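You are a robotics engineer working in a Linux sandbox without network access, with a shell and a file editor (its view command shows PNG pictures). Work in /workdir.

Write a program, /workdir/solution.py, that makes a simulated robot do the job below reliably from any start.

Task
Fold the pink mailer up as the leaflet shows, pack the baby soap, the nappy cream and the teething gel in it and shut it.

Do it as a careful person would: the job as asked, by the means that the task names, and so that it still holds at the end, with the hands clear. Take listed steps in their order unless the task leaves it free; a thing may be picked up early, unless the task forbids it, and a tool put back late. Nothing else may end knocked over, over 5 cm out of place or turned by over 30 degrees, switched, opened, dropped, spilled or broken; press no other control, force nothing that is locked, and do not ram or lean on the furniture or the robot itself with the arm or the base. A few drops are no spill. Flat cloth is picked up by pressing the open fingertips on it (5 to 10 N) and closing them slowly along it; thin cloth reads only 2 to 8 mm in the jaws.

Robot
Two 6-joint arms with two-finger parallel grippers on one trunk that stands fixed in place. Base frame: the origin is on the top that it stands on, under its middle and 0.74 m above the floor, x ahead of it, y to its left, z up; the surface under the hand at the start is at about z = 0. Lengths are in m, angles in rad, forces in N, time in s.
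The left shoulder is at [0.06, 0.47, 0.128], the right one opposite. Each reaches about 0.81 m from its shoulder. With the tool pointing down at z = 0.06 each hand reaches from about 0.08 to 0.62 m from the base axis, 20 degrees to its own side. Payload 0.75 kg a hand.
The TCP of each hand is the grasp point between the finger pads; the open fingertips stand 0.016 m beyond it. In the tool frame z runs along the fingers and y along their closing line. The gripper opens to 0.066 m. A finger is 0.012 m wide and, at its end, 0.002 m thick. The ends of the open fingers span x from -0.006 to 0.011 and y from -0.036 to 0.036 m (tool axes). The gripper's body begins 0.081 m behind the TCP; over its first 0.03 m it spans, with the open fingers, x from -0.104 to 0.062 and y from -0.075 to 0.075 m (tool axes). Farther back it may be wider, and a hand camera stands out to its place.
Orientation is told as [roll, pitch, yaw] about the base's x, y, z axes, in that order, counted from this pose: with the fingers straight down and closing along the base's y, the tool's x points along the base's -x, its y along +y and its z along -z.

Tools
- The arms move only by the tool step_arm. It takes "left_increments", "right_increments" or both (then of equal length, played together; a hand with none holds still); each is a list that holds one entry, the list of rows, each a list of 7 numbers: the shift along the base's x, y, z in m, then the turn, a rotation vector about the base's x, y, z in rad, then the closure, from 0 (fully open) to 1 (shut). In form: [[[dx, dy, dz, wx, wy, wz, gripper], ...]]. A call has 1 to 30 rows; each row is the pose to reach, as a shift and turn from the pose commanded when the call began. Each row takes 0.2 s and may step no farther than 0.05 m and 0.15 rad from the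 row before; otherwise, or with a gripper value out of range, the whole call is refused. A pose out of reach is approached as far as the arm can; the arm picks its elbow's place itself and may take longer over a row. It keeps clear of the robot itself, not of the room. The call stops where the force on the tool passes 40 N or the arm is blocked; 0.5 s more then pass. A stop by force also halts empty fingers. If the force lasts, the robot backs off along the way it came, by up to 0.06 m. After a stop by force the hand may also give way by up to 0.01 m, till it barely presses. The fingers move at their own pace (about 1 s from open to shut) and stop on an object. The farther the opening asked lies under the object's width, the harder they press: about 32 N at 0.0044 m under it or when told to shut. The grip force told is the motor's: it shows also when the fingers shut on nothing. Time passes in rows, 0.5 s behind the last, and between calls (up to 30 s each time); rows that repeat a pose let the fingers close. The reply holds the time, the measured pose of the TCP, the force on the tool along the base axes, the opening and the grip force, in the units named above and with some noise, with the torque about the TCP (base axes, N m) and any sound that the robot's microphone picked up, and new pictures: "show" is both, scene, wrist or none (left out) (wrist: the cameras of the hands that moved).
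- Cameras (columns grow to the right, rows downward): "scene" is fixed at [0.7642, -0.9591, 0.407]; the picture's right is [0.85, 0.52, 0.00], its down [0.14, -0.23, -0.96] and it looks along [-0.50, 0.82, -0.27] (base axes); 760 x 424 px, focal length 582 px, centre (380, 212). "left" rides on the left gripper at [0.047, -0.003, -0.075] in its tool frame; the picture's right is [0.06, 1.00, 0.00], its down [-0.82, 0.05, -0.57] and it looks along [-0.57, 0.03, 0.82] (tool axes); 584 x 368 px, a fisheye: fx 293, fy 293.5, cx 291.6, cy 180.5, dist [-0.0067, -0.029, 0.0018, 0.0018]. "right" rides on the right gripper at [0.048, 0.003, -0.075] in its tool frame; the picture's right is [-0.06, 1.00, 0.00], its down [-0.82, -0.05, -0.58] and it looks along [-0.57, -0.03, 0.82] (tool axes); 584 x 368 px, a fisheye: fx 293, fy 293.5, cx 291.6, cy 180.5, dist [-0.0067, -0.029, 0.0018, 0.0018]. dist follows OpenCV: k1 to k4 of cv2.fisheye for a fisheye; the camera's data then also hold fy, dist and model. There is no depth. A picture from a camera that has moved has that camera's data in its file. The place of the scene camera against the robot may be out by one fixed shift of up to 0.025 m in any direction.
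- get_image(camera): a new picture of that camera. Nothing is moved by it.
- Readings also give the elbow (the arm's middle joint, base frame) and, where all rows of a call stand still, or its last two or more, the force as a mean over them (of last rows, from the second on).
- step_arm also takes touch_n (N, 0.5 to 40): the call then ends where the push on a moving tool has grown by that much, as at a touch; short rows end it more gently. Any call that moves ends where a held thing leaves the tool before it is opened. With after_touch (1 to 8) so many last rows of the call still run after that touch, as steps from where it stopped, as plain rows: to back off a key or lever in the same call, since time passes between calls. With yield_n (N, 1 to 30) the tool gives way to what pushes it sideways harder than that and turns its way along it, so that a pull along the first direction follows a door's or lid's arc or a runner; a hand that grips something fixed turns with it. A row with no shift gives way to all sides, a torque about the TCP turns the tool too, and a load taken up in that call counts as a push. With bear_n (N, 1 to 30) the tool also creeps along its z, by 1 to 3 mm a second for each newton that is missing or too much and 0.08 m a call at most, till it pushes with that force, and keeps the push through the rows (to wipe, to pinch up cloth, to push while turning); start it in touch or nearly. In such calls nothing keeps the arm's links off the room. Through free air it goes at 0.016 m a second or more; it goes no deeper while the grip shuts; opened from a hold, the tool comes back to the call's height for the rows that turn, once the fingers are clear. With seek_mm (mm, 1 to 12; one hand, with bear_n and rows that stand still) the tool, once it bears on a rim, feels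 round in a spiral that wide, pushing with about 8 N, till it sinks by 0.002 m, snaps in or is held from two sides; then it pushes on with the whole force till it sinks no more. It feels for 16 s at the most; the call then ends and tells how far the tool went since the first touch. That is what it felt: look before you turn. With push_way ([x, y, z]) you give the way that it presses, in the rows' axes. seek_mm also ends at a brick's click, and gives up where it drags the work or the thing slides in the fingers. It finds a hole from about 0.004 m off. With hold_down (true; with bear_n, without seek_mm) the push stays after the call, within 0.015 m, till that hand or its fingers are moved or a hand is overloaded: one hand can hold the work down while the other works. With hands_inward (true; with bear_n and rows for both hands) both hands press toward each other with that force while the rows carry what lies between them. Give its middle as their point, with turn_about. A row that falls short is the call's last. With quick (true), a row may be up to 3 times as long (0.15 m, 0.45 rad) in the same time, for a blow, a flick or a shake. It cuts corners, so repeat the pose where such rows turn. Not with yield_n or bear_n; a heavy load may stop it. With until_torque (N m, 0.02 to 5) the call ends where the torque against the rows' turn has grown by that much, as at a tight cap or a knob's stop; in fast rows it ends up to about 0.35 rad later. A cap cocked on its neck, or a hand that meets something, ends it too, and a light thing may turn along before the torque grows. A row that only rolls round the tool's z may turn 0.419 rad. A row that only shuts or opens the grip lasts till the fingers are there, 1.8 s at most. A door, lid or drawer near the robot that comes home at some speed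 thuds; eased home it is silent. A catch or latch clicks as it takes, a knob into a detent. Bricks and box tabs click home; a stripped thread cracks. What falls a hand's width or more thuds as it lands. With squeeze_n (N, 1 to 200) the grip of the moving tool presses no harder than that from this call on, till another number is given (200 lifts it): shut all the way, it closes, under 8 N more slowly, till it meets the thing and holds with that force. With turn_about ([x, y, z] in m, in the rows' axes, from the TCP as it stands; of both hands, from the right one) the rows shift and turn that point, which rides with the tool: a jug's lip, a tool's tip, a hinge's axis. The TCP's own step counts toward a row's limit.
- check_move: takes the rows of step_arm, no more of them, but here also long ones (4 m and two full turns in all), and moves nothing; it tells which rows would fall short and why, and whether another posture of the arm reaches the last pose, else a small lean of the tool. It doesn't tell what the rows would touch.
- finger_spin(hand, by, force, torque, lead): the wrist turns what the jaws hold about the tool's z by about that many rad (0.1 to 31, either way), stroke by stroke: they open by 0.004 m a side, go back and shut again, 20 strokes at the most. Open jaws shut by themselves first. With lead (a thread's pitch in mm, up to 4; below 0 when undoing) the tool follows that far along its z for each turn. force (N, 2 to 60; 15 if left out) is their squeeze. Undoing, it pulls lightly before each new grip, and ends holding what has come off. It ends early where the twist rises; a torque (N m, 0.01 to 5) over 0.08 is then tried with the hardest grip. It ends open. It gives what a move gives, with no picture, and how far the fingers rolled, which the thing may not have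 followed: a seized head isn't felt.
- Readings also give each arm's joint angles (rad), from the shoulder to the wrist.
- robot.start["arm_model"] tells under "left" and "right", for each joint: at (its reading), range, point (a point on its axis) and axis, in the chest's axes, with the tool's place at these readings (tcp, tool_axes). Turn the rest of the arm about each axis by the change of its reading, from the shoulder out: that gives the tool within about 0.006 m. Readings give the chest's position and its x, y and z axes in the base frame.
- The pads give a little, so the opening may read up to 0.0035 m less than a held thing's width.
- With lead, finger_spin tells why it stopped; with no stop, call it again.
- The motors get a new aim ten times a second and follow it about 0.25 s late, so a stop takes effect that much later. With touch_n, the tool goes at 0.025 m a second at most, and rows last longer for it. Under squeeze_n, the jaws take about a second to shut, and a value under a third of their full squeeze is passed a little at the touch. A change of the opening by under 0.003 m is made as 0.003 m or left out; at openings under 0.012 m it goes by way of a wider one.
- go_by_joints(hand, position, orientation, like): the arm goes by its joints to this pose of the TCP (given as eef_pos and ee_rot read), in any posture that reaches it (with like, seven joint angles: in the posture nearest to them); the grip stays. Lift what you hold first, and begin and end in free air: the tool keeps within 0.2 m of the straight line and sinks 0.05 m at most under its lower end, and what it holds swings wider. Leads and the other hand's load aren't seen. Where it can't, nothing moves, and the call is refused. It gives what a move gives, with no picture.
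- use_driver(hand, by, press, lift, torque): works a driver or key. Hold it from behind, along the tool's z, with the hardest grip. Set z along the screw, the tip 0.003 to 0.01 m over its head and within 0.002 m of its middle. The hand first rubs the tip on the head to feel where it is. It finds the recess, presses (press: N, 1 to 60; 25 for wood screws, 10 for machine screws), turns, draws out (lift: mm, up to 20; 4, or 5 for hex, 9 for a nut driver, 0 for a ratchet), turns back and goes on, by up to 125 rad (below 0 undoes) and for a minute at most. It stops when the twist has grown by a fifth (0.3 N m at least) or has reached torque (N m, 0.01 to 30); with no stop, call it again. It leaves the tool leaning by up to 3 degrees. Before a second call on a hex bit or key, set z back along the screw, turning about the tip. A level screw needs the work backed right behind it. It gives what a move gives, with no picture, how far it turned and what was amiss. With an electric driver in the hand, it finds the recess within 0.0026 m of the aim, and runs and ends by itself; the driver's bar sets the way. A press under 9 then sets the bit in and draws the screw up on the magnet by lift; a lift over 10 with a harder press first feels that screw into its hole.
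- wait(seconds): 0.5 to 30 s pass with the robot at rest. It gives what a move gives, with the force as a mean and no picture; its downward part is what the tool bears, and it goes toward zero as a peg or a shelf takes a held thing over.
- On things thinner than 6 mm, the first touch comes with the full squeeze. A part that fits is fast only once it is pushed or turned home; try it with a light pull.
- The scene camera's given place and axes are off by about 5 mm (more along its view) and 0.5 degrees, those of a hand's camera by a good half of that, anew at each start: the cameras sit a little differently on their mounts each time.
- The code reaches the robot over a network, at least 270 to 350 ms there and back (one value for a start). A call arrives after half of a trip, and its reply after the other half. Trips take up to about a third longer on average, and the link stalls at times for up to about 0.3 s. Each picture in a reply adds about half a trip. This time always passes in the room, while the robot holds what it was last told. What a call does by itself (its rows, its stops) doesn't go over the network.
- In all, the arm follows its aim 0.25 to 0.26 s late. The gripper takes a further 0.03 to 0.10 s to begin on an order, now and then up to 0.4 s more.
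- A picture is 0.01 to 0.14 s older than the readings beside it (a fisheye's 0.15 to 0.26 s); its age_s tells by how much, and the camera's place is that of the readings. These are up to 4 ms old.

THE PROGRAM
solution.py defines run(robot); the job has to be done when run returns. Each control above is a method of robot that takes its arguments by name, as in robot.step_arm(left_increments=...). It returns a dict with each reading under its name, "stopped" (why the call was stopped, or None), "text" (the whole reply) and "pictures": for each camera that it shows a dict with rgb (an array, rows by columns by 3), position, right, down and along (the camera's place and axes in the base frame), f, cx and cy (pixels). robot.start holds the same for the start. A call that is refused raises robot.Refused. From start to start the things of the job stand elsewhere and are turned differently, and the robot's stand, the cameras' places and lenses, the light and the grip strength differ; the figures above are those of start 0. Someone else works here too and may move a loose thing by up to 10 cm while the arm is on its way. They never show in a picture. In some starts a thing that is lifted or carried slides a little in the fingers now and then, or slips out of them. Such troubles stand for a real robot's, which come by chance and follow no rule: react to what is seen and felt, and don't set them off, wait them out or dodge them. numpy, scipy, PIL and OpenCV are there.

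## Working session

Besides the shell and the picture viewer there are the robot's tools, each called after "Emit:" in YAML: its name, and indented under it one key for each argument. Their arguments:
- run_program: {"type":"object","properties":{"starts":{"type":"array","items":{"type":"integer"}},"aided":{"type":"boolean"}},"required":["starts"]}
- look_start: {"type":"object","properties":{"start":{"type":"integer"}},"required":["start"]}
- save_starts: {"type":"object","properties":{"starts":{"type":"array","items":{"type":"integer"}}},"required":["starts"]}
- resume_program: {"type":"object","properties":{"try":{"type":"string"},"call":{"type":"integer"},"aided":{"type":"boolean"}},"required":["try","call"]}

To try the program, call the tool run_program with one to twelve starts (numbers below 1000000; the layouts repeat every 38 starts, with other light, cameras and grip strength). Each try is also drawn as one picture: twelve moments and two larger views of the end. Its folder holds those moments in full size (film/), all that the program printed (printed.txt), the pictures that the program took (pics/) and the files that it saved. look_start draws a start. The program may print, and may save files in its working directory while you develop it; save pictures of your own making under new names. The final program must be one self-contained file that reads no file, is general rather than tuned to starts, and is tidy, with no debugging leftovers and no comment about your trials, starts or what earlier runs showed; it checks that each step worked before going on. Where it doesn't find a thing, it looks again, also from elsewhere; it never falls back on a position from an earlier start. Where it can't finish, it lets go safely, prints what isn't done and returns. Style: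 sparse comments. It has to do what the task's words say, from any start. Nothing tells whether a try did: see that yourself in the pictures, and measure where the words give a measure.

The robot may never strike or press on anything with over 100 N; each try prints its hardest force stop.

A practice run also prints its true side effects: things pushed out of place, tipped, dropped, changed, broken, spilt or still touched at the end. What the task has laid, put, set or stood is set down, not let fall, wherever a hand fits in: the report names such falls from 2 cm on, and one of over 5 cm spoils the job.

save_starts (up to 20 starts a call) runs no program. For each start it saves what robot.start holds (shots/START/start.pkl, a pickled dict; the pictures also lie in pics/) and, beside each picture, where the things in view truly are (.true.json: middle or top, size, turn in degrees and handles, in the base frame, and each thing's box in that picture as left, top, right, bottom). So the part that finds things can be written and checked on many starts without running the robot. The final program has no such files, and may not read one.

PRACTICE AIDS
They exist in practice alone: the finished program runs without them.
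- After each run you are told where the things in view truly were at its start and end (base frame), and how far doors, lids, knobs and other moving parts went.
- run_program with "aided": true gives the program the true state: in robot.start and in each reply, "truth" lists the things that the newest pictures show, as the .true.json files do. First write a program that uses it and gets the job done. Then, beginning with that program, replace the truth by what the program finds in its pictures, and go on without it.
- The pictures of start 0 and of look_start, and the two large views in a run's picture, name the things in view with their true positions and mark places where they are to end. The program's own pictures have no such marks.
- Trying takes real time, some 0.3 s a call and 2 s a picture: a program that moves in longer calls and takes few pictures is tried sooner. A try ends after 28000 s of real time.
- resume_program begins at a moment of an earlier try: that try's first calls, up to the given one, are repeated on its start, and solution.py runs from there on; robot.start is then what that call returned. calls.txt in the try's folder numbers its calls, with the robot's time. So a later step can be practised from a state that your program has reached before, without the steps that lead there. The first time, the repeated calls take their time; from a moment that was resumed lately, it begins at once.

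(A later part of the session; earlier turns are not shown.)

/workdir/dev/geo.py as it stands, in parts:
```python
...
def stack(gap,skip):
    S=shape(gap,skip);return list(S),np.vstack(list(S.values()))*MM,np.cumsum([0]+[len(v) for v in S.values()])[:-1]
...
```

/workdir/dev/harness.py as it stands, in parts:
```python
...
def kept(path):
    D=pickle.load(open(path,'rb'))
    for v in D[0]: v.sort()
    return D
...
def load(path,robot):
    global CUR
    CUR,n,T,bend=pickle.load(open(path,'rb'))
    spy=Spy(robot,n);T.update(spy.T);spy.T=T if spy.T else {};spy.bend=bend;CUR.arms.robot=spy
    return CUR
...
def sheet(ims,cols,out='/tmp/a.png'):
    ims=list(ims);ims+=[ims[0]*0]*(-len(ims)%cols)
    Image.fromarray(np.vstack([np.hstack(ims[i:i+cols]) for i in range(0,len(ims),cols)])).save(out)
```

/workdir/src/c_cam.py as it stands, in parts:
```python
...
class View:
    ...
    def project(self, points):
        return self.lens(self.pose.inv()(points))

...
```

```bash
cd /workdir && cat src/d_box.py src/e_see.py
```

```text
from c_cam import *
#--
# The die line in mm. x runs from the lid to the front wall; "+" and "-" tell the sign of y.
def mirrored(half):
    return half + [(x, -y) for x, y in reversed(half) if y]


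def die_line():
    """name: (parent, a point of the crease, the way from the crease into the panel, outline)"""
    notch = [(106, 0), (107, 4.5), (109.3, 8), (113, 10.4), (117, 11)]
    round_end = [(-263, 83), (-270, 81.6), (-276, 77.7), (-280, 72), (-281, 65)]
    ear = [(59.3, 95), (116, 95), (114.4, 121), (99, 146.3), (63, 146.3), (59.5, 142.5)]
    wing = [(-120, 87), (-125.6, 104), (-134.5, 116.3), (-149.5, 128.8), (-166, 138.4), (-202.3, 138.4), (-220, 87)]
    parts = {
        "floor": (None, (0, 0), (1, 0), mirrored([(56.5, 98.3), (-56.5, 98.3)])),
        "front": ("floor", (56.5, 0), (1, 0), mirrored(notch + [(117, 95), (56.5, 95)])),
        "back": ("floor", (-56.5, 0), (-1, 0), mirrored([(-56.5, 95), (-117.6, 95), (-117.6, 87)])),
        "lid": ("back", (-117.6, 0), (-1, 0), mirrored([(-117.6, 87), (-220, 87), (-227.4, 87)])),
        "tuck": ("lid", (-227.4, 0), (-1, 0), mirrored([(-227.4, 83)] + round_end)),
    }
    for s, k in (("+", 1), ("-", -1)):
        for name, parent, crease, outline in (
                ("front ear", "front", (88, 95), ear),
                ("back ear", "back", (-88, 95), [(-x, y) for x, y in ear]),
                ("wing", "lid", (-184, 87), wing),
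                ("outer", "floor", (0, 98.3), [(58, 98.3), (58, 159.3), (-58, 159.3), (-58, 98.3)]),
                ("top", "outer" + s, (0, 159.3), [(54, 159.3), (54, 166.1), (-54, 166.1), (-54, 159.3)]),
                ("inner", "top" + s, (0, 166.1), [(54, 166.1), (51, 224), (-51, 224), (-54, 166.1)])):
            parts[name + s] = (parent, (crease[0], k * crease[1]), (0, k), [(x, k * y) for x, y in outline])
    return parts


def dense(corners, step=4 * MM):
    return np.vstack([a + np.outer(np.linspace(0, 1, int(np.linalg.norm(b - a) / step) + 1, endpoint=False), b - a)
                      for a, b in zip(corners, np.roll(corners, -1, 0))])


class Panel:
    def __init__(self, parent, crease, way, outline):
        self.parent = parent
        self.crease = vec(*crease, 1.5) * MM
        self.way = vec(*way, 0)
        self.axis = cross(self.way, EZ)
        self.outline = dense(np.array([(x, y, 1.5) for x, y in outline]) * MM)


PANELS = {name: Panel(*data) for name, data in die_line().items()}
SIGN = {1: "+", -1: "-"}


class Mailer:
    """Where the mailer lies and how far each crease is bent, in degrees."""
    colour = "pink"

    def __init__(self, pose, bend=None):
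        self.pose = pose
        self.bend = {**dict.fromkeys(PANELS, 0.0), **(bend or {})}

    def bent(self, bend):
        return Mailer(self.pose, {**self.bend, **bend})

    def frame(self, name):
        panel = PANELS[name]
        if panel.parent is None:
            return self.pose
        return self.frame(panel.parent) @ about(panel.crease, panel.axis * self.bend[name] * DEG)

    def faces(self, eye):
        for name, panel in PANELS.items():
            frame = self.frame(name)
            yield frame(panel.outline + np.copysign(1.5 * MM, frame.inv()(eye)[2]) * EZ)

    def placed(self, pose):
        return Mailer(pose, self.bend)

    def play(self, name):
        """By how many degrees a crease may have given."""
        if self.frame(name).rot[2, 2] > 0.995 and name != "lid":
            return 0.4
        return 0.8 if name.startswith(("outer", "top", "inner")) and self.bend["inner" + name[-1]] > 80 else 3.0

    def spot(self, name, angle, out, along=0.0, inside=0.0):
        """A point of a panel bent so far, the way out from its crease and the normal of its inner face."""
        panel, frame = PANELS[name], self.bent({name: angle}).frame(name)
        point = panel.crease + (panel.way * out + np.abs(panel.axis) * along + EZ * inside) * MM
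        return frame(point), frame.rot @ panel.way, frame.rot[:, 2]

    def at(self, x, y, z):
        return self.pose(vec(x, y, z) * MM)

    def way(self, x, y, z):
        return self.pose.rot @ vec(x, y, z)

    def tool(self, fingers, camera):
        return self.pose.rot @ tool(fingers, camera)

    def slanted(self, side, down):
        """A tool that points in from one side, with its camera below it."""
        return self.tool((0, -side, -np.tan(down * DEG)), -EZ)


class Packet:
    """A carton; its pose is that of the middle of its foot, with x along it."""

    def __init__(self, name, colour, size, pose=None):
        self.name, self.colour, self.size, self.pose = name, colour, np.array(size), pose or Pose()
        square = np.array([(1, 1, 1), (1, 1, -1), (1, -1, -1), (1, -1, 1)])
        self.sides = [dense((np.roll(square, k, 1) * s + EZ) * self.size / 2, 2.5 * MM) for k in range(3) for s in (1, -1)]

    def faces(self, eye):
        return map(self.pose, self.sides)

    def placed(self, pose):
        return Packet(self.name, self.colour, self.size, pose)


GOODS = (Packet("teething gel", "green", (0.075, 0.026, 0.018)),
         Packet("nappy cream", "blue", (0.085, 0.028, 0.020)),
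         Packet("baby soap", "yellow", (0.066, 0.044, 0.020)))
from d_box import *
#--
def grown(mask, size):
    return cv2.dilate(mask.astype(np.uint8), np.ones((size, size), np.uint8)) > 0


def opened(mask, size):
    return grown(~grown(~mask, size), size)


def patches(mask):
    count, labels = cv2.connectedComponents(grown(mask, 7).astype(np.uint8))
    sizes = np.bincount(labels[opened(mask, 2)], minlength=count)
    return [np.argwhere((labels == k) & mask)[:, ::-1] for k in np.flatnonzero(sizes > 40) if k]


def hulls(mask):
    filled = np.zeros(mask.shape, np.uint8)
    for patch in patches(mask):
        cv2.fillConvexPoly(filled, cv2.convexHull(patch.astype(np.int32)), 1)
    return filled > 0


def sample(image, uv, outside=0.0):
    return map_coordinates(image.astype(np.float32), [uv[..., 1], uv[..., 0]], order=1, cval=outside)


def nudged(thing, x, y, yaw):
    return thing.placed(Pose(thing.pose.p + (x, y, 0), turn(EZ * yaw) @ thing.pose.rot))


class Picture(View):
    """A view sorted by colours; what is dark may be an arm that hides something."""

    def __init__(self, data, hand=None):
        super().__init__(data, hand)
        self.sort()

    def sort(self):
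        rgb = cv2.GaussianBlur(self.rgb.astype(np.float32), (0, 0), 1.0) + 4
        red, blue = np.log(rgb[..., 0] / rgb[..., 1]), np.log(rgb[..., 2] / rgb[..., 1])
        card = (red > 0.12) & (blue > -0.08) & (red + blue > 0.18) & (rgb[..., 0] > 110)
        if getattr(self.hand, "balance", None) is None and card.sum() > 2000:
            self.hand.balance = vec(222, 176, 189) / np.median(rgb[card], 0)
        r, g, b = np.moveaxis(rgb * (1 if self.hand.balance is None else self.hand.balance), 2, 0)
        red, blue, magenta = np.log(r / g), np.log(b / g), r + b - 2 * g
        glare = (rgb[..., 0] > 240) & (rgb[..., 0] > rgb[..., 1] + 12) & (rgb[..., 2] > rgb[..., 1] - 6)
        pale = (rgb[..., 1] > 235) & (rgb[..., 2] < rgb[..., 1] - 16) & (rgb[..., 0] < rgb[..., 1] + 8)
        self.white = np.minimum(r, np.minimum(g, b)) > 205
        pink = opened((red > 0.12) & (blue > -0.07) & (red + blue > 0.17) & (r > 75) | glare, 3)
        self.dark = opened(np.maximum(r, np.maximum(g, b)) < 70, 7) | self.fingers()
        self.masks = {"pink": grown(pink, 3) & (magenta > 0.5 * cv2.dilate(magenta, np.ones((7, 7)))) & ~self.dark,
                      "yellow": hulls((blue < -0.16) & (red < np.minimum(-0.25 * blue, 0.18)) & (red > 0.2 * blue) & (g > 90) | pale),
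                      "blue": hulls((red < -0.14) & (blue > 0.06) & (b > 80) & (b > r + 35)),
                      "green": hulls((red < -0.15) & (blue < -0.1) & (g > 50))}

    def fingers(self):
        corners = np.array([(7, -1, 1), (7, 3, 1), (-6, -1, 0), (-31, -1, -60), (-26, -1, -90), (-26, 60, -100), (20, 22, -58), (5, 60, -85)])
        seen = [self.lens((self.in_tool.inv() @ TIP)((corners * MM + EY * self.gap / 2) * (1, s, 1) - self.hand.mount[:3])) for s in (1, -1)]
        return self.cover([cv2.convexHull(uv.astype(np.float32))[:, 0] for uv in seen])

    def cover(self, loops, shrink=1):
        mask = np.zeros(self.rgb[::shrink, ::shrink].shape[:2], np.uint8)
        for loop in loops:
            cv2.fillPoly(mask, [np.round(loop * 8 / shrink).astype(np.int32)], 1, shift=3)
        return mask > 0

    def loops(self, thing, camera=None):
        camera = camera or self.pose
        faces = list(thing.faces(camera.p))
        return np.split(self.lens(camera.inv()(np.vstack(faces))), np.cumsum([len(f) for f in faces])[:-1])

    def overlap(self, thing):
        """How many pixels of the thing's outline have its colour, and how many plainly have not."""
        cover, mask = self.cover(self.loops(thing), 2), self.masks[thing.colour][::2, ::2]
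        return vec((cover & mask).sum(), (cover & ~mask & ~(self.dark | self.white)[::2, ::2]).sum())

    def edges(self, loops, colour, span):
        """For the points of an outline: which lie free, their normals, and how far along these the edge is seen."""
        uv = np.vstack(loops)
        normals = []
        for loop in loops:
            along = np.roll(loop, -1, 0) - np.roll(loop, 1, 0)
            normal = along[:, ::-1] * (1, -1)
            normals.append(normal * np.sign((normal * loop).sum()) / (np.hypot(*along.T)[:, None] + 1e-9))
        normals = np.vstack(normals)
        cover, hidden = self.cover(loops), grown(self.dark, 7)
        free = np.flatnonzero(sample(cover, uv + 2.5 * normals) + sample(cover, uv + 5 * normals) + sample(hidden, uv, 1) < 0.1)
        uv, normals = uv[free], normals[free]
        offsets = np.arange(-span, span + 1.0)
        line = uv[:, None] + normals[:, None] * offsets[:, None]
        soft = cv2.GaussianBlur(self.masks[colour].astype(np.float32), (0, 0), 1.5)
        level = sample(soft, line) - 0.5
        slope = level[:, :-1] - level[:, 1:]
        steepest = sample(np.hypot(*np.gradient(soft)), line)[:, 1:]
        found = (level[:, :-1] > 0) & (level[:, 1:] <= 0) & (slope > 0.85 * steepest) & (sample(hidden, line, 1)[:, 1:] == 0)
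        gaps = np.where(found, offsets[:-1] + level[:, :-1] / np.maximum(slope, 1e-3), np.inf)
        return free, normals, gaps[np.arange(len(gaps)), np.abs(gaps).argmin(1)]


def fit(pictures, model, x, spans, slack=1.0):
    """Moves an outline onto the edges seen. model(x, picture) gives the thing and the camera, x counts in
    standard deviations. Returns x, its deviations, and for each picture the matched and the free points."""
    n = len(x)
    x = np.r_[x, np.zeros(6 * len(pictures))]

    def loops(x, k):
        thing, camera = model(x[:n], pictures[k])
        play = x[n + 6 * k:n + 6 * k + 6] * slack
        return pictures[k].loops(thing, Pose(camera.p + 0.5 * MM * play[:3], turn(0.002 * play[3:]) @ camera.rot))
    for span in spans:
        rows, gaps, counts = [], [], []
        for k, picture in enumerate(pictures):
            outline = loops(x, k)
            free, normals, gap = picture.edges(outline, model(x[:n], picture)[0].colour, span)
            near = np.isfinite(gap)
            row = np.zeros((near.sum(), len(x)))
            for j in [*range(n), *range(n + 6 * k, n + 6 * k + 6)]:
                moved = np.vstack(loops(x + 1e-3 * np.eye(len(x))[j], k)) - np.vstack(outline)
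                row[:, j] = 1e3 * (moved[free] * normals).sum(1)[near]
            rows.append(row)
            gaps.append(gap[near])
            counts.append(((np.abs(gap) < 2.5).sum(), len(gap)))
        rows, gaps, step = np.vstack(rows), np.concatenate(gaps), np.zeros(len(x))
        for scale in np.array([1, 0.5, 0.25, 0.25, 0.25]) * span:
            weighted = rows.T * 0.2 / (1 + ((gaps - rows @ step) / scale) ** 2) / max(1, span / 4) ** 2
            spread = np.linalg.inv(weighted @ rows + np.eye(len(x)))
            step = spread @ (weighted @ gaps - x)
        x = x + step
    return x[:n], np.sqrt(np.diag(spread))[:n], np.array(counts)


def likeness(pictures, thing):
    return sum(picture.overlap(thing) @ (1, -1) for picture in pictures)


def search(pictures, guesses, step):
    """The best of the guesses, each slid and turned on the table for as long as it fits better."""
    found = []
    for thing in sorted(guesses, key=lambda thing: -likeness(pictures, thing))[:3]:
        best = likeness(pictures, thing)
        for size in (1, 0.5, 0.25, 0.12):
            for _ in range(12):
                before = best
                for move in np.vstack([np.eye(3), -np.eye(3)]) * (step, step, 0.2) * size:
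                    score = likeness(pictures, nudged(thing, *move))
                    if score > best:
                        best, thing = score, nudged(thing, *move)
                if best == before:
                    break
        found.append((best, thing))
    return max(found, key=lambda pair: pair[0])[1]


def calibrate(pictures, box):
    """Finds the errors of the joints' readings, the arms' bases and the cameras' mounts from views of the flat mailer."""
    spread = vec(25, 12, 12, 50, 35, 50, 4, 4, 2, 2, 2, 2, 4, 4, 4) / 1000

    def errors(x, hand):
        return np.split((x[3:18] if hand.side > 0 else x[18:]) * spread, (6, 9))

    def model(x, picture):
        return nudged(box, *x[:3] * (0.03, 0.03, 0.2)), picture.placed(*errors(x, picture.hand))
    x = fit(pictures[:2], model, np.zeros(33), (30, 30, 20, 12, 6))[0]
    x, _, counts = fit(pictures, model, x, (30, 20, 12, 6, 4, 4))
    for picture in pictures:
        picture.hand.offsets, picture.hand.base, picture.hand.mount = errors(x, picture.hand)
    return model(x, pictures[0])[0], counts


def track(pictures, box, loose):
    """Fits the mailer to the pictures, as the first one's hand sees it. The loose creases may be at any angle.
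    Returns it, the share of its outline that was found, and how far its place may be off."""
    for name in loose * 2:
        tried = [box] + [box.bent({name: a}) for a in np.arange(-40, 121, 8.0)]
        scores = np.array([likeness(pictures, guess) for guess in tried])
        box = tried[np.argmax(scores - [3 * abs(guess.bend[name] - box.bend[name]) for guess in tried])]
    spread = np.array([10 if name in loose else box.play(name) for name in PANELS])

    def model(x, picture):
        moved = nudged(box, *x[:3] * (0.008, 0.008, 0.05) + x[3:6] * (0.0015, 0.0015, 0.006) * (picture is not pictures[0]))
        return moved.bent({name: box.bend[name] + d for name, d in zip(PANELS, x[6:] * spread)}), picture.pose
    x, deviations, counts = fit(pictures, model, np.zeros(6 + len(PANELS)), (24, 16, 10, 6, 4, 4))
    return model(x, pictures[0])[0], counts[:, 0].sum() / (counts[:, 1].sum() + 20), (deviations[:3] * (0.008, 0.008, 0.005)).max()


def find_packet(pictures, packet):
    """Where a packet lies, on whichever face, or None."""
    spots = [picture.at_height(patch.mean(0), 0.015) for picture in pictures for patch in patches(picture.masks[packet.colour])]
    spots = [p for p in spots if -0.2 < p[0] < 0.42 and -0.35 < p[1] < 0.5]
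    if not spots:
        return None
    ways = [Packet(packet.name, packet.colour, np.sort(packet.size)[list(order)]) for order in ((2, 1, 0), (2, 0, 1))]
    ways = [search(pictures, [way.placed(on_table(*p[:2], yaw) + 3.5 * MM * EZ) for p in spots for yaw in np.arange(8) * np.pi / 8], 0.008)
            for way in ways]
    best = ways[int(likeness(pictures, ways[1]) > 1.15 * likeness(pictures, ways[0]))]

    def model(x, picture):
        return nudged(best, *x * (0.005, 0.005, 0.15)), picture.pose
    x, _, counts = fit(pictures, model, np.zeros(3), (6, 4, 4), 0)
    best = model(x, pictures[0])[0]
    right, wrong = sum(picture.overlap(best) for picture in pictures)
    best.why = right, wrong, counts.sum(0)
    return best if right > 30 + 2 * wrong and counts[:, 0].sum() > 20 else None
```

```bash
cd /workdir && cat dev/harness.py dev/use.sh dev/lg.sh solution.py; cat dev/dry.py
```

```text
import sys,pickle,os,time,json
sys.path[:0]=['/workdir/src','/workdir/dev']
from d_box import *
from PIL import Image
np.set_printoptions(precision=1,suppress=True,linewidth=200)
LOG=None
def log(*a):
    global LOG
    if LOG is None: LOG=open('log.txt','a')
    print(*a,file=LOG,flush=True)
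SHORT={'front wall':'F','back wall':'B','lid':'lid','tuck flap':'tuck','left front ear':'fe-','right front ear':'fe+','left back ear':'be-','right back ear':'be+','left outer wall':'o-','right outer wall':'o+','left wall top':'t-','right wall top':'t+','left inner wall':'i-','right inner wall':'i+','left lid wing':'w-','right lid wing':'w+'}
NAMES={'F':'front','B':'back','lid':'lid','tuck':'tuck','fe':'front ear','be':'back ear','o':'outer','t':'top','i':'inner','w':'wing'}
def long(k): return NAMES[k] if k in NAMES else NAMES[k[:-1]]+k[-1]
def middle(k):
    x,y={'front':(87,0),'back':(-87,0),'lid':(-172.5,0),'tuck':(-254,0),'front ear':(87.5,120),'back ear':(-87.5,120),'outer':(0,129),'top':(0,162.7),'inner':(0,196),'wing':(-173,110)}[k.rstrip('+-')]
    return vec(x,-y if k[-1]=='-' else y,1.5)*MM
class Spy:
    def __init__(s,robot,n=0):
        s.r=robot;s.start=robot.start;s.Refused=robot.Refused;s.n=n;s.T={};s.note(robot.start);s.k=0;s.hist=[];s.bend={}
    def note(s,o):
        s.last=o
        if 'left_torque' in o: s.arm=o
        s.fresh={t['name']:t for t in o.get('truth',[])}
        s.T.update(s.fresh)
    def __getattr__(s,name):
        if name.startswith('__'): raise AttributeError(name)
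        f=getattr(s.r,name)
        def g(**k):
            o=f(**k);s.n+=1;s.note(o)
            for l in o['text'].split('\n'):
                if not l.startswith(('clock','left_','right_','chest','left joints','right joints','truth','taken')) and l.strip(): log('   [%d] %s'%(s.n,l[:300]))
            return o
        return g
    def box(s):
        m=s.T['pink mailer'];i=s.T['pink mailer inside'];yaw=(m['yaw']-90)*DEG
        d=np.array(m['centre'][:2])-i['top'][:2]
        if d@[np.cos(yaw),np.sin(yaw)]<0: yaw=wrap(yaw+np.pi)
        P=[(np.zeros(2),m['centre'][:2])]
        for n,l in (('left outer wall',(0,-.0983)),('right outer wall',(0,.0983)),('front wall',(.0565,0)),('back wall',(-.0565,0))):
            if 'pink mailer '+n in s.fresh and type(s.r).__name__!='Fake': P.append((np.array(l),s.fresh['pink mailer '+n]['pivot'][:2]))
        o=least_squares(lambda x:np.r_[np.ravel([on_table(*x)(np.r_[l,0])[:2]-p for l,p in P]),(x[2]-yaw)*0.057],[*m['centre'][:2],yaw])
        return on_table(*o.x)
    def bends(s):
        """listed angles, and unlisted ones from their children's places"""
        B=s.box();seen={long(SHORT[n[12:]]):t for n,t in s.fresh.items() if 'now' in t}
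        bend={k:t['now'] for k,t in seen.items()};old=getattr(s,'bend',{})
        free=set()
        for k in seen:
            while PANELS[k].parent!='floor':
                k=PANELS[k].parent
                if k not in seen: free.add(k)
        free=sorted(free)
        if free:
            def r(x):
                m=Mailer(B,{**bend,**dict(zip(free,x))})
                return np.r_[np.ravel([m.frame(k)(middle(k))-t['centre'] for k,t in seen.items()])*1000,(x-x0)*0.003]
            x0=np.array([old.get(k,45.) for k in free]);bend.update(zip(free,least_squares(r,x0).x))
        s.bend={**old,**bend}
        return bend
    def state(s):
        m=s.T['pink mailer'];back={long(v):v for v in SHORT.values()}
        return 'box%s y%.1f%s '%(fm(np.array(m['centre'])*1000),rotvec(s.box().rot)[2]/DEG,' t%s'%m['tilt'] if m['tilt'] else '')+' '.join('%s=%.0f'%(back[n],v) for n,v in sorted(s.bends().items()) if abs(v)>2.5)
    def snap(s,tag,*cams):
        for c in cams or ('scene',):
            o=s.get_image(camera=c)
            Image.fromarray(o['pictures'][c]['rgb']).save('s%02d_%s_%s.png'%(s.k,tag,c));s.k+=1
def fm(v,d=0): return '('+','.join('%.*f'%(d,round(x,d)+0) for x in v)+')'
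from g_main import *
import f_job,g_main,traceback
CUR=None
def aided(): return 'pink mailer' in CUR.arms.robot.T
def where():
    f=sys._getframe(1);out=[]
    while f:
        if f.f_code.co_filename.endswith(('f_job.py','g_main.py')): return '%s:%d'%(f.f_code.co_name,f.f_lineno)
        f=f.f_back
BACK={long(v):v for v in SHORT.values()}
_play=Arms.play
def play(A,**k):
    used=[h for h in A.hands if any(h in r for r in A.rows)]
    try: _play(A,**k)
    finally:
        if used and CUR.box:
            B=(A.robot.box()+CUR.__dict__.get('bias',0) if aided() else CUR.box.pose).inv()
            log(' [%d]'%A.robot.n,where(),*['%s@%s e%s F%s g%.1f |'%(h.name[0],fm(B(h.now.p)*1000),fm(B.rot@(h.now.p-h.aim.p)*1000),fm(B.rot@h.force),h.gap*1000) for h in used],A.robot.state() if aided() else '')
Arms.play=play
def keep(tag,*data):
    spy=CUR.arms.robot
    import copy
    P=[copy.copy(v) for v in data[0]]
    for v in P: v.masks=v.dark=v.white=v.saved=None
    pickle.dump((P,*data[1:]),open('%s_%04d.pkl'%(tag,spy.n),'wb'))
def kept(path):
    D=pickle.load(open(path,'rb'))
    for v in D[0]: v.sort()
    return D
_track=track
def track2(P,box,loose):
    r=_track(P,box,loose);spy=CUR.arms.robot;b=r[0];T=None;n=spy.n;f=sys._getframe(2)
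    if f.f_code.co_name in('beside','face_lid'): f=f.f_back
    s='%s y%.1f '%(fm(b.pose.p[:2]*1000),rotvec(b.pose.rot)[2]/DEG)+' '.join('%s=%.0f'%(BACK[k],b.bend[k]) for k in loose)
    if aided():
        t=spy.bends();T=Mailer(spy.box()+CUR.bias,spy.bend)
        s+=' err%s '%fm(np.r_[T.pose.inv()(b.pose.p)[:2]*1000,rotvec(b.pose.rot@T.pose.rot.T)[2]/DEG],1)+' '.join('%s=%.0f/%.0f'%(BACK[k],b.bend[k],v) for k,v in t.items() if abs(b.bend[k]-v)>3)
    keep('look',P,box.bent({}),loose,T)
    log('LOOK[%d] %s %s %.2f %.1f'%(n,f.f_code.co_name,P[0].hand.name[0],r[1],r[2]*1000),s)
    return r
f_job.track=track2
_cal=calibrate
def cal2(P,box):
    keep('cal',P,box);b,c=_cal(P,box)
    CUR.bias=(b.pose.p-CUR.arms.robot.box().p) if aided() else np.zeros(3)
    log('CAL',fm(CUR.bias*1000,1),fm(100*c[:,0]/c[:,1]),*[fm(h.base*1000) for h in CUR.arms.hands]);return b,c
g_main.calibrate=cal2
_find=find_packet
def find2(P,g):
    p=_find(P,g);t=CUR.arms.robot.fresh.get(g.name);keep('find'+g.colour,P,g,t)
    if p or 'contents' not in where(): log('FIND[%d]'%CUR.arms.robot.n,where(),g.colour,p and (fm(CUR.box.pose.inv()(p.pose.p)[:2]*1000)+' %d/%d %s h%d'%(*p.why,p.size[2]*1000)),p and t and 'err%s %.0f'%(fm((p.pose.p-t['centre']-CUR.bias)[:2]*1000),wrap(2*(rotvec(p.pose.rot)[2]-t['yaw']*DEG))/2/DEG) or '')
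    return p
g_main.find_packet=find2
def tinit(s,*a): log('TROUBLE',where(),*a)
Trouble.__init__=tinit
def save(tag):
    A=CUR.arms;A.play();r=A.robot;A.robot=None
    pickle.dump((CUR,r.n,r.T,r.bend),open('ck_%s.pkl'%tag,'wb'));A.robot=r
def load(path,robot):
    global CUR
    CUR,n,T,bend=pickle.load(open(path,'rb'))
    spy=Spy(robot,n);T.update(spy.T);spy.T=T if spy.T else {};spy.bend=bend;CUR.arms.robot=spy
    return CUR
def dev_run(robot,run=None,first=0,last=99):
    global CUR
    if run: load('/workdir/runs/%s/ck_%d.pkl'%(run,first),robot)
    else: CUR=Job(Spy(robot))
    for k,(name,stage) in enumerate(CUR.stages()):
        if k<first: continue
        save(k);log('STAGE',k,name,'call',CUR.arms.robot.n,'clicks',CUR.arms.clicks)
        if k>last: break
        try: stage()
        except Exception as e:
            log('FAILED',name,'' if isinstance(e,Trouble) else traceback.format_exc());break
    else: log('DONE')
    CUR.arms.robot.snap('end')
def overlay(v,thing,span=6,scale=1.0,text=''):
    im=v.rgb.copy();m=v.masks[thing.colour]
    im[m]=im[m]*0.75+np.array([0,0,60]);im[v.dark]=im[v.dark]*0.5+np.array([0,40,0])
    L=v.loops(thing);free,n,g=v.edges(L,thing.colour,span)
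    for p,d in zip(np.vstack(L)[free],g): cv2.circle(im,tuple(np.round(p*8).astype(int).tolist()),8,(0,255,0) if abs(d)<2.5 else (255,0,0),-1,shift=3)
    im=cv2.resize(im,None,fx=scale,fy=scale,interpolation=cv2.INTER_AREA)
    cv2.putText(im,text,(4,im.shape[0]-6),0,0.45,(255,255,0),1)
    return im
def sheet(ims,cols,out='/tmp/a.png'):
    ims=list(ims);ims+=[ims[0]*0]*(-len(ims)%cols)
    Image.fromarray(np.vstack([np.hstack(ims[i:i+cols]) for i in range(0,len(ims),cols)])).save(out)
#!/bin/bash
# use.sh [run first] [last]: writes the development solution.py
cd /workdir
if [ -n "$2" ]; then A="'$1',$2,${3:-99}"; grep "^STAGE $2 " runs/$1/log.txt; else A="None,0,${1:-99}"; fi
cat > solution.py <<F
import sys; sys.path[:0]=['/workdir/src','/workdir/dev']
from harness import dev_run
def run(robot): dev_run(robot,$A)
F
#!/bin/bash
# lg.sh run from to keepRegex : per-call log with only the matching bends
python3 - "$@" <<'F'
import sys,re
run,a,b,keep=sys.argv[1],int(sys.argv[2]),int(sys.argv[3]),sys.argv[4]
for l in open(f'/workdir/runs/{run}/log.txt'):
    m=re.match(r' +\[(\d+)\]',l)
    if m and a<=int(m[1])<=b:
        if '|' not in l: print(l.strip()[:200]);continue
        h,t=l.rsplit('|',1)
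        if 'err' not in keep: h=re.sub(r' e\([^)]*\)','',h)
        if 'gap' not in keep: h=re.sub(r' g[0-9.-]+ ',' ',h)
        print(h.strip(),*[w for w in t.split() if re.match('(%s)[=(0-9-]'%keep,w)])
F
import sys; sys.path[:0]=['/workdir/src','/workdir/dev']
from harness import dev_run
def run(robot): dev_run(robot,None,0,99)
"""Whole flow on a kinematic stand-in with synthetic pictures: reach, singularities, clearances."""
import sys,re,os; sys.path[:0]=['/workdir/src','/workdir/dev']
from synth import *
import harness,geo,f_job,g_main
from scipy.spatial import cKDTree
os.makedirs('/tmp/dry',exist_ok=True);os.chdir('/tmp/dry');harness.LOG=open('log.txt','w')
first,last=int(sys.argv[1]),int(sys.argv[2]);tray=on_table(*eval(sys.argv[3])) if len(sys.argv)>3 else on_table(0.1,0.27,0)
class Fake:
    class Refused(Exception): pass
    def __init__(s,H):
        s.sent={h.name:h.sent for h in H};s.q={h.name:h.q_told for h in H};s.ch={h.name:h.chain for h in H};s.g={h.name:h.grip for h in H}
        s.goods=[g.placed(tray@on_table(0.08*(i-1),0,np.pi/2)+0.004*EZ) for i,g in enumerate(GOODS)];s.held=None
        s.start={**START,**s.reply()}
    def reply(s):
        o={'stopped':None,'text':''};w=harness.where() or ''
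        for n,q in s.q.items():
            P=s.ch[n].tcp(q);o.update({n+'_eef_pos':P.p,n+'_ee_rot':to_rpy(P.rot),n+'_joint angles':np.insert(q,2,0),n+'_contact_force':[0,0,0],n+'_torque':[0,0,0],n+'_finger_gap':max(GAP*(1-s.g[n]),s.held[0].size[1] if s.held else 0.007)})
        return o
    def step_arm(s,**k):
        for h in harness.CUR.arms.hands:
            n=h.name
            if n+'_increments' in k:
                a=s.sent[n];worst=0
                for r in k[n+'_increments'][0]:
                    P=Pose(a.p+r[:3],turn(r[3:6])@a.rot);q,e=s.ch[n].solve(P,s.q[n]);worst=max(worst,abs(q-s.q[n]).max());s.q[n]=q;s.g[n]=r[6]
                    if e>0.002: log('FAKE short',n,fm(q,1))
                if worst>0.35: log('FAKE fast',n,round(worst,2))
                s.sent[n]=P
                if np.abs(h.q-h.offsets-q).max()<0.15: s.q[n]=h.q-h.offsets
        T=s.ch['left'].tcp(s.q['left'])@TIP
        if s.held: s.held[0].pose=T@s.held[1]
        if s.held and s.g['left']<0.9:
            p=s.held[0].pose;s.held[0].pose=on_table(*p.p[:2],np.arctan2(p.rot[1,0],p.rot[0,0]))+0.003*EZ;s.held=None
        for g in s.goods:
            if not s.held and s.g['left']>0.95 and np.linalg.norm(g.pose.p-T.p)<0.015: s.held=g,T.inv()@g.pose
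        return s.reply()
    def wait(s,**k): return s.reply()
    go_by_joints=wait
    def get_image(s,camera):
        n=camera if camera!='scene' else 'left'
        return {'text':'','pictures':{camera:render(n,s.ch[n].tcp(s.q[n]),[harness.CUR.box or Mailer(on_table(0.2,-0.03,0.3))]+s.goods)}}
Job.land=lambda s,hand,pose:s.arms.go((hand,pose))
Arms.relax=lambda s,hand,push=(0,0,0):s.go((hand,None,None,push))
Arms.settle=lambda s,*a,**k:s.play()
_g=Job.get_under
def gu(*a):
    try: _g(*a)
    except Trouble: pass
Job.get_under=gu
_c=Hand.command
def command(h,*g,**k):
    r=_c(h,*g,**k);J=harness.CUR;w=harness.where()
    if len(g)<3 and abs(h.q[4])<0.28: log('FAKE',w,h.name[0],'q5=%.2f'%abs(h.q[4]))
    W=[x.aim(geo.stack(round(66*(1-x.grip)),0)[1][::2]) for x in J.arms.hands]
    d=cKDTree(W[0]).query(W[1],distance_upper_bound=0.03)[0].min()*1000
    if d<20: log('FAKE',w,'hands=%.0f'%d)
    d=np.linalg.norm(h.aim.ahead(-0.216).p-h.chain.points[1])
    if d<0.175 or d>0.59: log('FAKE',w,h.name[0],'wrist=%.0f'%(d*1000*np.sign(0.3-d)))
    for k,v in geo.clear(h.aim,66*(1-h.grip),J.box,skip=27).items():
        if v<(5 if k[0]!='finger' else 1) and not(k[0]=='finger' and k[1] in PANELS and abs(h.aim.rot[:,1]@J.box.frame(k[1]).rot[:,2])>0.98): log('FAKE',w,h.name[0],'%s/%s=%.0f'%(*k,v))
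    return r
Hand.command=command
if first: dev_run(Fake(pickle.load(open('ck_%d.pkl'%first,'rb'))[0].arms.hands),'../../tmp/dry',first,last)
else: dev_run(Fake([Hand(START,n) for n in ('left','right')]),None,0,last)
pend={}
for a in open('log.txt').read().split('\n'):
    if 'FAKE' in a:
        k,_,v=a[5:].partition('=');pend[k]=min(pend.get(k,1e9),float(v or 0))
    elif not a.startswith(' '):
        if pend: print('   ','; '.join('%s=%g'%kv for kv in pend.items())[:600])
        pend={};print(a[:40] if a.startswith('LOOK') else a)
```

```bash
cd /workdir && grep -v '^ \[' runs/051_start13/log.txt | cut -c1-160 | head -60; bash dev/lg.sh 051_start13 400 425 'o-|t-|i-|box'
```

```text
STAGE 0 find the mailer call 0 clicks 0
CAL (-3.8,1.5,0.0) (95,96,90,93,97,92,99,94,89,91,97,91,89,95) (-1,0,1) (1,0,0)
STAGE 1 lay the mailer ready call 38 clicks 0
LOOK[74] lay_ready r 0.89 0.7 (294,-84) y9.3  err(-1.8,-1.3,-0.4) 
LOOK[113] lay_ready r 0.90 0.7 (304,-90) y11.9  err(-1.5,-0.9,-0.1) 
STAGE 2 raise the front wall call 113 clicks 0
LOOK[135] raise_front r 0.84 2.0 (306,-92) y11.5 F=-0 err(0.0,-3.8,-0.7) 
LOOK[138] raise_front r 0.84 1.3 (306,-90) y11.7 F=-0 err(0.9,-2.0,-0.4) 
LOOK[155] raise_front r 0.85 0.8 (301,-94) y10.8 F=88 fe+=-12 fe-=-11 err(-1.8,-1.5,-0.2) 
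STAGE 3 lift a wing of the lid call 155 clicks 0
LOOK[158] lift_wing r 0.87 0.9 (300,-94) y10.6 w-=0 err(-2.6,-1.2,-0.2) t-=-0/7
LOOK[200] lift_wing r 0.86 0.8 (300,-93) y10.3 w-=13 err(-2.4,-1.5,0.0) F=89/86
LOOK[242] lift_wing r 0.85 0.8 (300,-93) y10.2 w-=14 err(-2.5,-1.5,-0.3) F=89/86
LOOK[287] lift_wing r 0.84 0.9 (300,-94) y10.2 w-=42 err(-3.0,-1.8,-0.2) F=90/86
STAGE 4 raise the back wall call 287 clicks 0
LOOK[305] raise_back r 0.85 0.8 (300,-93) y10.2 w-=42 err(-2.7,-1.8,-0.3) o-=-0/4 t-=0/-9
LOOK[317] raise_back r 0.85 1.0 (304,-92) y11.2 B=67 be+=-0 be-=1 w-=-2 err(-3.1,-2.2,-0.6) 
LOOK[337] crease_back r 0.87 0.9 (304,-91) y11.3 B=88 be+=-14 be-=-15 err(-2.8,-1.0,-0.2) 
STAGE 5 turn in the right ears call 337 clicks 0
LOOK[340] fold_flap r 0.82 0.9 (305,-91) y11.4 be-=-16 err(-2.0,-0.8,-0.2) 
LOOK[346] fold_flap r 0.79 1.1 (305,-91) y11.4 fe-=-11 err(-1.8,-0.8,-0.1) 
STAGE 6 turn in the left ears call 349 clicks 0
LOOK[371] fold_flap l 0.80 0.9 (303,-92) y10.5 be+=-16 err(-1.1,-1.4,-0.3) be-=93/97
LOOK[378] fold_flap l 0.81 1.0 (305,-91) y9.9 fe+=-11 err(-1.4,-0.3,-0.3) lid=-0/-4
STAGE 7 lock the right wall call 382 clicks 0
LOOK[404] side_wall r 0.77 0.8 (301,-93) y10.7  err(-2.3,-0.9,0.1) 
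STAGE 8 lock the left wall call 452 clicks 0
LOOK[457] side_wall l 0.77 0.8 (261,-91) y-14.1  err(-1.0,0.4,-0.4) t-=90/79 i-=90/101 fe-=94/90 be-=95/90
   [527] heard: click, click
TROUBLE get_under:219 no finger got under the top+ panel
FAILED lock the left wall 
[400] press:74 l@(9,43,2) F(0,-3,14) box(307,-94,2)
[402] look:36 r@(-37,-233,91) F(2,1,0) box(307,-93,2)
[405] land:58 r@(-1,-211,34) F(0,0,1) box(307,-93,2)
[406] land:58 r@(1,-212,35) F(-2,0,1) box(307,-93,2)
[407] land:59 r@(1,-212,33) F(0,-1,1) box(307,-93,2)
[408] land:62 r@(2,-212,33) F(-1,1,0) box(307,-93,2)
[409] land:62 r@(2,-212,32) F(1,0,1) box(307,-93,2)
[410] land:62 r@(2,-212,31) F(-1,0,1) box(307,-93,2)
[411] land:62 r@(2,-212,31) F(1,-1,1) box(307,-93,2)
[412] land:62 r@(2,-212,29) F(1,-1,1) box(307,-93,2)
[413] land:62 r@(2,-212,29) F(0,-1,2) box(307,-93,2)
[414] land:62 r@(2,-212,28) F(1,-1,1) box(307,-93,2)
[415] land:62 r@(1,-212,27) F(-1,-1,4) box(307,-93,2)
[416] land:62 r@(1,-212,27) F(-1,-2,6) box(307,-93,2)
[417] land:64 r@(1,-212,27) F(0,-2,1) box(307,-93,2)
[418] get_under:208 r@(0,-207,27) F(1,-1,-1) box(307,-93,2)
[419] get_under:208 r@(-1,-206,27) F(2,-3,2) box(307,-93,2)
[420] get_under:208 r@(-1,-206,27) F(2,-6,2) box(307,-93,2)
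[421] get_under:208 r@(0,-206,27) F(3,-8,0) box(307,-93,2)
[422] get_under:215 r@(0,-206,27) F(1,-6,-2) box(307,-93,2)
[423] get_under:215 r@(0,-205,30) F(1,-8,-2) box(307,-93,2)
[424] get_under:215 r@(-1,-206,31) F(1,-8,0) box(307,-93,2)
[425] get_under:215 r@(-1,-206,33) F(1,-6,-2) box(307,-93,2)
```

```bash
cd /workdir && bash dev/lg.sh 051_start13 452 500 'o\+|t\+|i\+'
```

```text
[452] right_wall:211 r@(-3,-96,35) F(2,2,0)
[453] shift:246 r@(-3,-95,35) F(1,3,0)
[454] shift:247 r@(-3,-96,35) F(-2,-2,2)
[455] look:36 l@(-37,236,91) F(2,-1,0)
[458] land:58 l@(1,211,35) F(0,-1,2)
[459] land:58 l@(3,212,34) F(-3,0,0)
[460] land:59 l@(4,211,32) F(-1,2,1)
[461] land:62 l@(5,211,32) F(0,0,2)
[462] land:62 l@(5,211,31) F(-1,0,1)
[463] land:62 l@(5,211,30) F(-1,0,2)
[464] land:62 l@(5,211,30) F(0,0,1)
[465] land:62 l@(5,211,29) F(0,0,0)
[466] land:62 l@(5,211,29) F(-1,0,2)
[467] land:62 l@(4,211,27) F(0,0,2)
[468] land:62 l@(4,212,27) F(-3,3,6)
[469] land:64 l@(4,212,27) F(3,-1,1)
[470] get_under:208 l@(-2,205,28) F(2,0,0)
[471] get_under:208 l@(-2,204,28) F(3,3,1)
[472] get_under:208 l@(-2,204,28) F(0,5,3)
[473] get_under:208 l@(-3,204,28) F(2,5,0)
[474] get_under:215 l@(-3,204,29) F(2,6,-2)
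[475] get_under:215 l@(-2,204,31) F(1,6,-2)
[476] get_under:215 l@(-2,204,32) F(1,6,-2)
[477] get_under:215 l@(-2,204,34) F(0,5,-2)
[478] get_under:215 l@(-2,203,39) F(1,5,-2) i+=4 t+=4
[479] get_under:215 l@(-2,203,43) F(0,5,-2) i+=5 t+=5
[480] land:58 l@(3,213,35) F(-2,0,1)
[481] land:58 l@(5,213,36) F(-2,1,1)
[482] land:58 l@(4,214,33) F(1,0,0)
[483] land:58 l@(3,213,34) F(-1,1,-2)
[484] land:59 l@(5,213,35) F(0,1,2)
[485] land:62 l@(5,212,33) F(0,1,1)
[486] land:62 l@(5,212,32) F(0,0,2)
[487] land:62 l@(5,212,31) F(0,1,2)
[488] land:62 l@(5,213,30) F(0,1,2)
[489] land:62 l@(5,213,29) F(-2,0,1)
[490] land:62 l@(4,213,28) F(0,0,0)
[491] land:62 l@(4,213,27) F(-1,1,3)
[492] land:62 l@(4,213,27) F(-3,4,7)
[493] land:64 l@(5,213,27) F(0,0,2)
[494] get_under:208 l@(-1,206,28) F(3,2,1)
[495] get_under:208 l@(-2,205,28) F(2,3,0)
[496] get_under:208 l@(-2,205,28) F(1,6,1)
[497] get_under:208 l@(-3,204,28) F(2,7,0)
[498] get_under:215 l@(-2,204,29) F(2,7,-2)
[499] get_under:215 l@(-2,204,31) F(0,8,-2)
[500] get_under:215 l@(-2,204,32) F(0,8,-3)
```

```bash
cd /workdir && bash dev/lg.sh 051_start13 425 452 'o-|t-|i-' | grep -v land:; echo; bash dev/lg.sh 051_start13 500 570 'o\+|t\+|i\+' | grep -v land: | awk 'NR%1==0' | tail -32; python3 - <<'F'
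import json
d=json.load(open([__import__('glob').glob('/workdir/shots/*/pics/*scene*.true.json')][0][0]))
for t in (d if isinstance(d,list) else d.get('things',[])):
    if 'inner' in t['name'] or 'wing' in t['name']: print(t)
F
```

```text
[425] get_under:215 r@(-1,-206,33) F(1,-6,-2)
[426] get_under:215 r@(-1,-205,38) F(0,-7,-2) i-=4 t-=4
[427] get_under:215 r@(-1,-204,42) F(1,-6,-1) i-=6 t-=6
[439] get_under:208 r@(-1,-211,27) F(1,-4,2)
[440] get_under:208 r@(-3,-205,27) F(1,-1,0)
[441] get_under:208 r@(-5,-199,27) F(1,-2,-1)
[442] get_under:210 r@(-6,-198,27) F(1,0,-1)
[443] lift_side:173 r@(0,-86,103) F(-1,-1,-1) i-=3 o-=87 t-=4
[445] roll:186 r@(-2,-83,14) F(1,1,2) i-=52 o-=90 t-=98
[446] roll:190 r@(-2,-96,14) F(-3,-2,0) i-=103 o-=90 t-=78
[447] withdraw:80 l@(21,71,89) F(0,-2,-1) i-=102 o-=90 t-=78
[448] right_wall:210 l@(50,223,121) F(2,-2,-1) | r@(-1,-95,35) F(0,0,-2) i-=101 o-=90 t-=79
[449] right_wall:210 r@(-3,-97,36) F(3,1,-1) i-=101 o-=90 t-=79
[450] right_wall:210 r@(-3,-97,36) F(2,2,0) i-=101 o-=90 t-=79
[451] right_wall:210 r@(-3,-97,35) F(2,3,0) i-=101 o-=90 t-=79
[452] right_wall:211 r@(-3,-96,35) F(2,2,0) i-=101 o-=90 t-=79

[503] get_under:215 l@(-2,203,43) F(0,5,-2) i+=4 o+=3 t+=5
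[515] get_under:208 l@(-3,208,28) F(2,-1,-1)
[516] get_under:208 l@(-6,205,28) F(2,2,0)
[517] get_under:208 l@(-6,204,28) F(1,5,2)
[518] get_under:208 l@(-6,204,28) F(2,5,-2)
[519] get_under:215 l@(-6,204,29) F(2,7,-2)
[520] get_under:215 l@(-6,204,31) F(2,7,-2)
[521] get_under:215 l@(-6,204,33) F(1,6,-2)
[522] get_under:215 l@(-6,204,35) F(2,6,-1)
[523] get_under:215 l@(-6,204,38) F(1,7,-2) i+=3 t+=3
[524] get_under:215 l@(-6,203,44) F(1,5,-1) i+=5 o+=3 t+=6
[527] heard: click, click
[536] get_under:208 l@(0,210,28) F(2,2,1)
[537] get_under:208 l@(-5,205,28) F(3,0,-1)
[538] get_under:208 l@(-6,204,28) F(3,4,0)
[539] get_under:208 l@(-5,204,28) F(1,6,-1)
[540] get_under:215 l@(-6,204,30) F(2,7,-2)
[541] get_under:215 l@(-6,204,31) F(1,8,-2)
[542] get_under:215 l@(-5,205,33) F(2,7,-2)
[543] get_under:215 l@(-5,204,36) F(2,5,-2)
[544] get_under:215 l@(-6,204,40) F(0,6,-1) i+=3 t+=4
[545] get_under:215 l@(-6,203,44) F(0,6,-1) i+=5 t+=6
[557] get_under:208 l@(1,205,28) F(2,0,-1)
[558] get_under:208 l@(1,204,28) F(3,2,-1)
[559] get_under:208 l@(0,204,28) F(3,4,1)
[560] get_under:208 l@(0,204,28) F(1,6,-1)
[561] get_under:215 l@(0,204,29) F(1,7,-3)
[562] get_under:215 l@(0,204,30) F(1,7,-2)
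[563] get_under:215 l@(0,204,32) F(0,6,-2)
[564] get_under:215 l@(0,204,35) F(0,6,-2)
[565] get_under:215 l@(0,204,40) F(1,6,-2) i+=4 t+=4
[566] get_under:215 l@(0,203,45) F(2,5,-2) i+=5 o+=3 t+=6
{'name': 'pink mailer right inner wall', 'centre': [0.238, 0.186, 0.002], 'handles': [[0.241, 0.208, 0.002]], 'moves': 'turns', 'axis': [0.99, -0.16, 0.0], 'pivot': [0.233, 0.156, 0.002], 'now': 0.0, 'shut_open': [90.0, 0.0], 'box': [437, 225, 478, 244]}
{'name': 'pink mailer left inner wall', 'centre': [0.173, -0.201, 0.002], 'handles': [[0.169, -0.223, 0.002]], 'moves': 'turns', 'axis': [-0.99, 0.16, 0.0], 'pivot': [0.178, -0.171, 0.002], 'now': 0.0, 'shut_open': [90.0, 0.0], 'box': [322, 315, 407, 359]}
```

```bash
cd /workdir && bash dev/lg.sh 051_start13 160 200 'w-' | grep -v land:5 | cut -c1-70 | tail -32;  bash dev/lg.sh 051_start13 245 287 'w-' | grep -v land: | cut -c1-70; cat dev/table.py | head -30
```

```text
[167] land:62 r@(-181,-125,12) F(1,0,1)
[168] land:62 r@(-180,-125,11) F(-3,-8,13)
[169] land:64 r@(-180,-125,11) F(-1,0,1)
[170] pry:108 r@(-182,-123,12) F(1,1,-1)
[171] pry:108 r@(-183,-122,13) F(0,0,-1)
[172] pry:108 r@(-183,-121,13) F(1,-5,1)
[173] pry:108 r@(-183,-121,12) F(1,-5,-1)
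[174] pry:108 r@(-184,-121,12) F(0,-8,-1)
[175] pry:108 r@(-184,-120,12) F(0,-8,2)
[176] pry:108 r@(-185,-120,12) F(-1,-8,1)
[177] pry:108 r@(-185,-120,12) F(0,-10,0)
[178] pry:116 r@(-184,-121,13) F(0,-11,-2)
[179] pry:116 r@(-184,-120,13) F(-1,-11,-2)
[180] pry:116 r@(-183,-121,14) F(0,-12,-3)
[181] pry:116 r@(-183,-121,16) F(-1,-12,-1) w-=3
[182] pry:116 r@(-183,-120,19) F(-1,-10,-1) w-=6
[183] pry:116 r@(-182,-120,22) F(0,-11,-2) w-=10
[184] pry:116 r@(-182,-119,25) F(0,-10,-2) w-=13
[185] pry:116 r@(-182,-118,29) F(1,-10,0) w-=18
[186] pry:116 r@(-182,-117,34) F(0,-7,-1) w-=23
[187] pry:116 r@(-182,-115,37) F(1,-7,0) w-=27
[188] pry:116 r@(-182,-113,40) F(3,-5,-1) w-=31
[189] pry:116 r@(-182,-112,42) F(2,-4,-1) w-=34
[190] pry:116 r@(-187,-107,46) F(0,0,-2) w-=12
[191] pry:116 r@(-186,-105,48) F(0,-1,-1) w-=12
[192] pry:116 r@(-186,-102,50) F(1,0,-2) w-=12
[193] pry:116 r@(-187,-101,50) F(0,-1,-1) w-=12
[194] pry:116 r@(-186,-98,50) F(-2,-1,0) w-=12
[195] pry:116 r@(-187,-94,49) F(-1,-2,-1) w-=12
[196] pry:116 r@(-188,-90,46) F(-2,-2,1) w-=12
[197] pry:120 r@(-183,-76,82) F(0,0,-2) w-=12
[198] look:36 r@(-176,-188,115) F(1,0,-1) w-=12
[257] pry:108 r@(-181,-125,11) F(1,-3,2) w-=14
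[258] pry:108 r@(-184,-123,11) F(2,0,0) w-=14
[259] pry:108 r@(-186,-122,12) F(1,-1,1) w-=14
[260] pry:108 r@(-188,-119,12) F(1,0,0) w-=14
[261] pry:108 r@(-190,-116,12) F(-1,1,-1) w-=14
[262] pry:108 r@(-193,-114,13) F(0,-1,0) w-=14
[263] pry:108 r@(-195,-112,13) F(0,0,-1) w-=14
[264] pry:108 r@(-196,-110,13) F(1,-1,-1) w-=16
[265] pry:108 r@(-199,-109,13) F(0,-1,-2) w-=18
[266] pry:108 r@(-203,-107,13) F(1,-2,-2) w-=20
[267] pry:108 r@(-205,-105,14) F(1,0,-2) w-=22
[268] pry:108 r@(-208,-103,14) F(1,-2,-1) w-=24
[269] pry:108 r@(-209,-101,14) F(0,-2,-2) w-=25
[270] pry:108 r@(-211,-100,15) F(1,-3,-2) w-=27
[271] pry:108 r@(-212,-98,16) F(0,-3,0) w-=30
[272] pry:108 r@(-214,-95,17) F(0,-3,0) w-=32
[273] pry:108 r@(-215,-93,18) F(-1,-3,-1) w-=35
[274] pry:108 r@(-216,-90,19) F(1,-2,-3) w-=38
[275] pry:108 r@(-217,-88,20) F(1,-2,-2) w-=41
[276] pry:108 r@(-217,-85,21) F(0,-3,-1) w-=43
[277] pry:108 r@(-218,-82,23) F(0,-2,-1) w-=47
[278] pry:108 r@(-218,-81,24) F(-1,-5,-3) w-=48
[279] pry:108 r@(-219,-80,24) F(0,-5,-2) w-=50
[280] pry:108 r@(-218,-80,24) F(1,-7,-1) w-=52
[281] pry:116 r@(-219,-74,28) F(-1,-2,-5) w-=66
[282] pry:116 r@(-219,-68,30) F(-2,-5,2) w-=80
[284] pry:120 r@(-217,-34,95) F(0,1,-1) w-=40
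[285] look:36 r@(-180,-184,116) F(1,0,1) w-=40
import sys; sys.path[:0]=['/workdir/src','/workdir/dev']
from harness import *
ims=[]
for k in (1,7,9,10,11,14,19,24,29,31,34,37):
    v=View(pickle.load(open(f'shots/{k}/start.pkl','rb'))['pictures']['scene'])
    X,Y=np.meshgrid(np.arange(-200,480,2)*MM,np.arange(-450,450,2)*MM,indexing='ij')
    uv=v.project(np.stack([X,Y,0*X],-1)).astype(np.float32);im=cv2.remap(v.rgb[...,::-1],uv[...,0],uv[...,1],1)
    for x in range(-200,480,100): im[(x+200)//2,::4]=(0,255,0)
    for y in range(-400,450,100): im[::4,(y+450)//2]=(0,255,0)
    ims.append(im)
cv2.imwrite('/tmp/b.png',np.vstack([np.hstack(ims[i:i+4]) for i in (0,4,8)]))
```

```bash
cd /workdir && ls runs/051_start13/*.pkl | xargs -n1 basename | tr '\n' ' '; cat > /tmp/t.py <<'F'
import sys; sys.path[:0]=['/workdir/src','/workdir/dev']
from harness import *
ims=[]
for f in ('look_0404','look_0457'):
    v=kept(f'/workdir/runs/051_start13/{f}.pkl')[0][0]
    X,Y=np.meshgrid(np.arange(300,420,.5)*MM,np.arange(-330,150,1)*MM,indexing='ij')
    uv=v.project(np.stack([X,Y,0*X],-1)).astype(np.float32);im=cv2.remap(v.rgb,uv[...,0],uv[...,1],1)
    for x in (360,370,380): im[(x-300)*2,::6]=(0,255,0)
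    ims.append(im)
sheet(ims,2)
F
python3 /tmp/t.py
```

```text
cal_0038.pkl ck_0.pkl ck_1.pkl ck_2.pkl ck_3.pkl ck_4.pkl ck_5.pkl ck_6.pkl ck_7.pkl ck_8.pkl look_0074.pkl look_0113.pkl look_0135.pkl look_0138.pkl look_0155.pkl look_0158.pkl look_0200.pkl look_0242.pkl look_0287.pkl look_0305.pkl look_0317.pkl look_0337.pkl look_0340.pkl look_0346.pkl look_0371.pkl look_0378.pkl look_0404.pkl look_0457.pkl 
```

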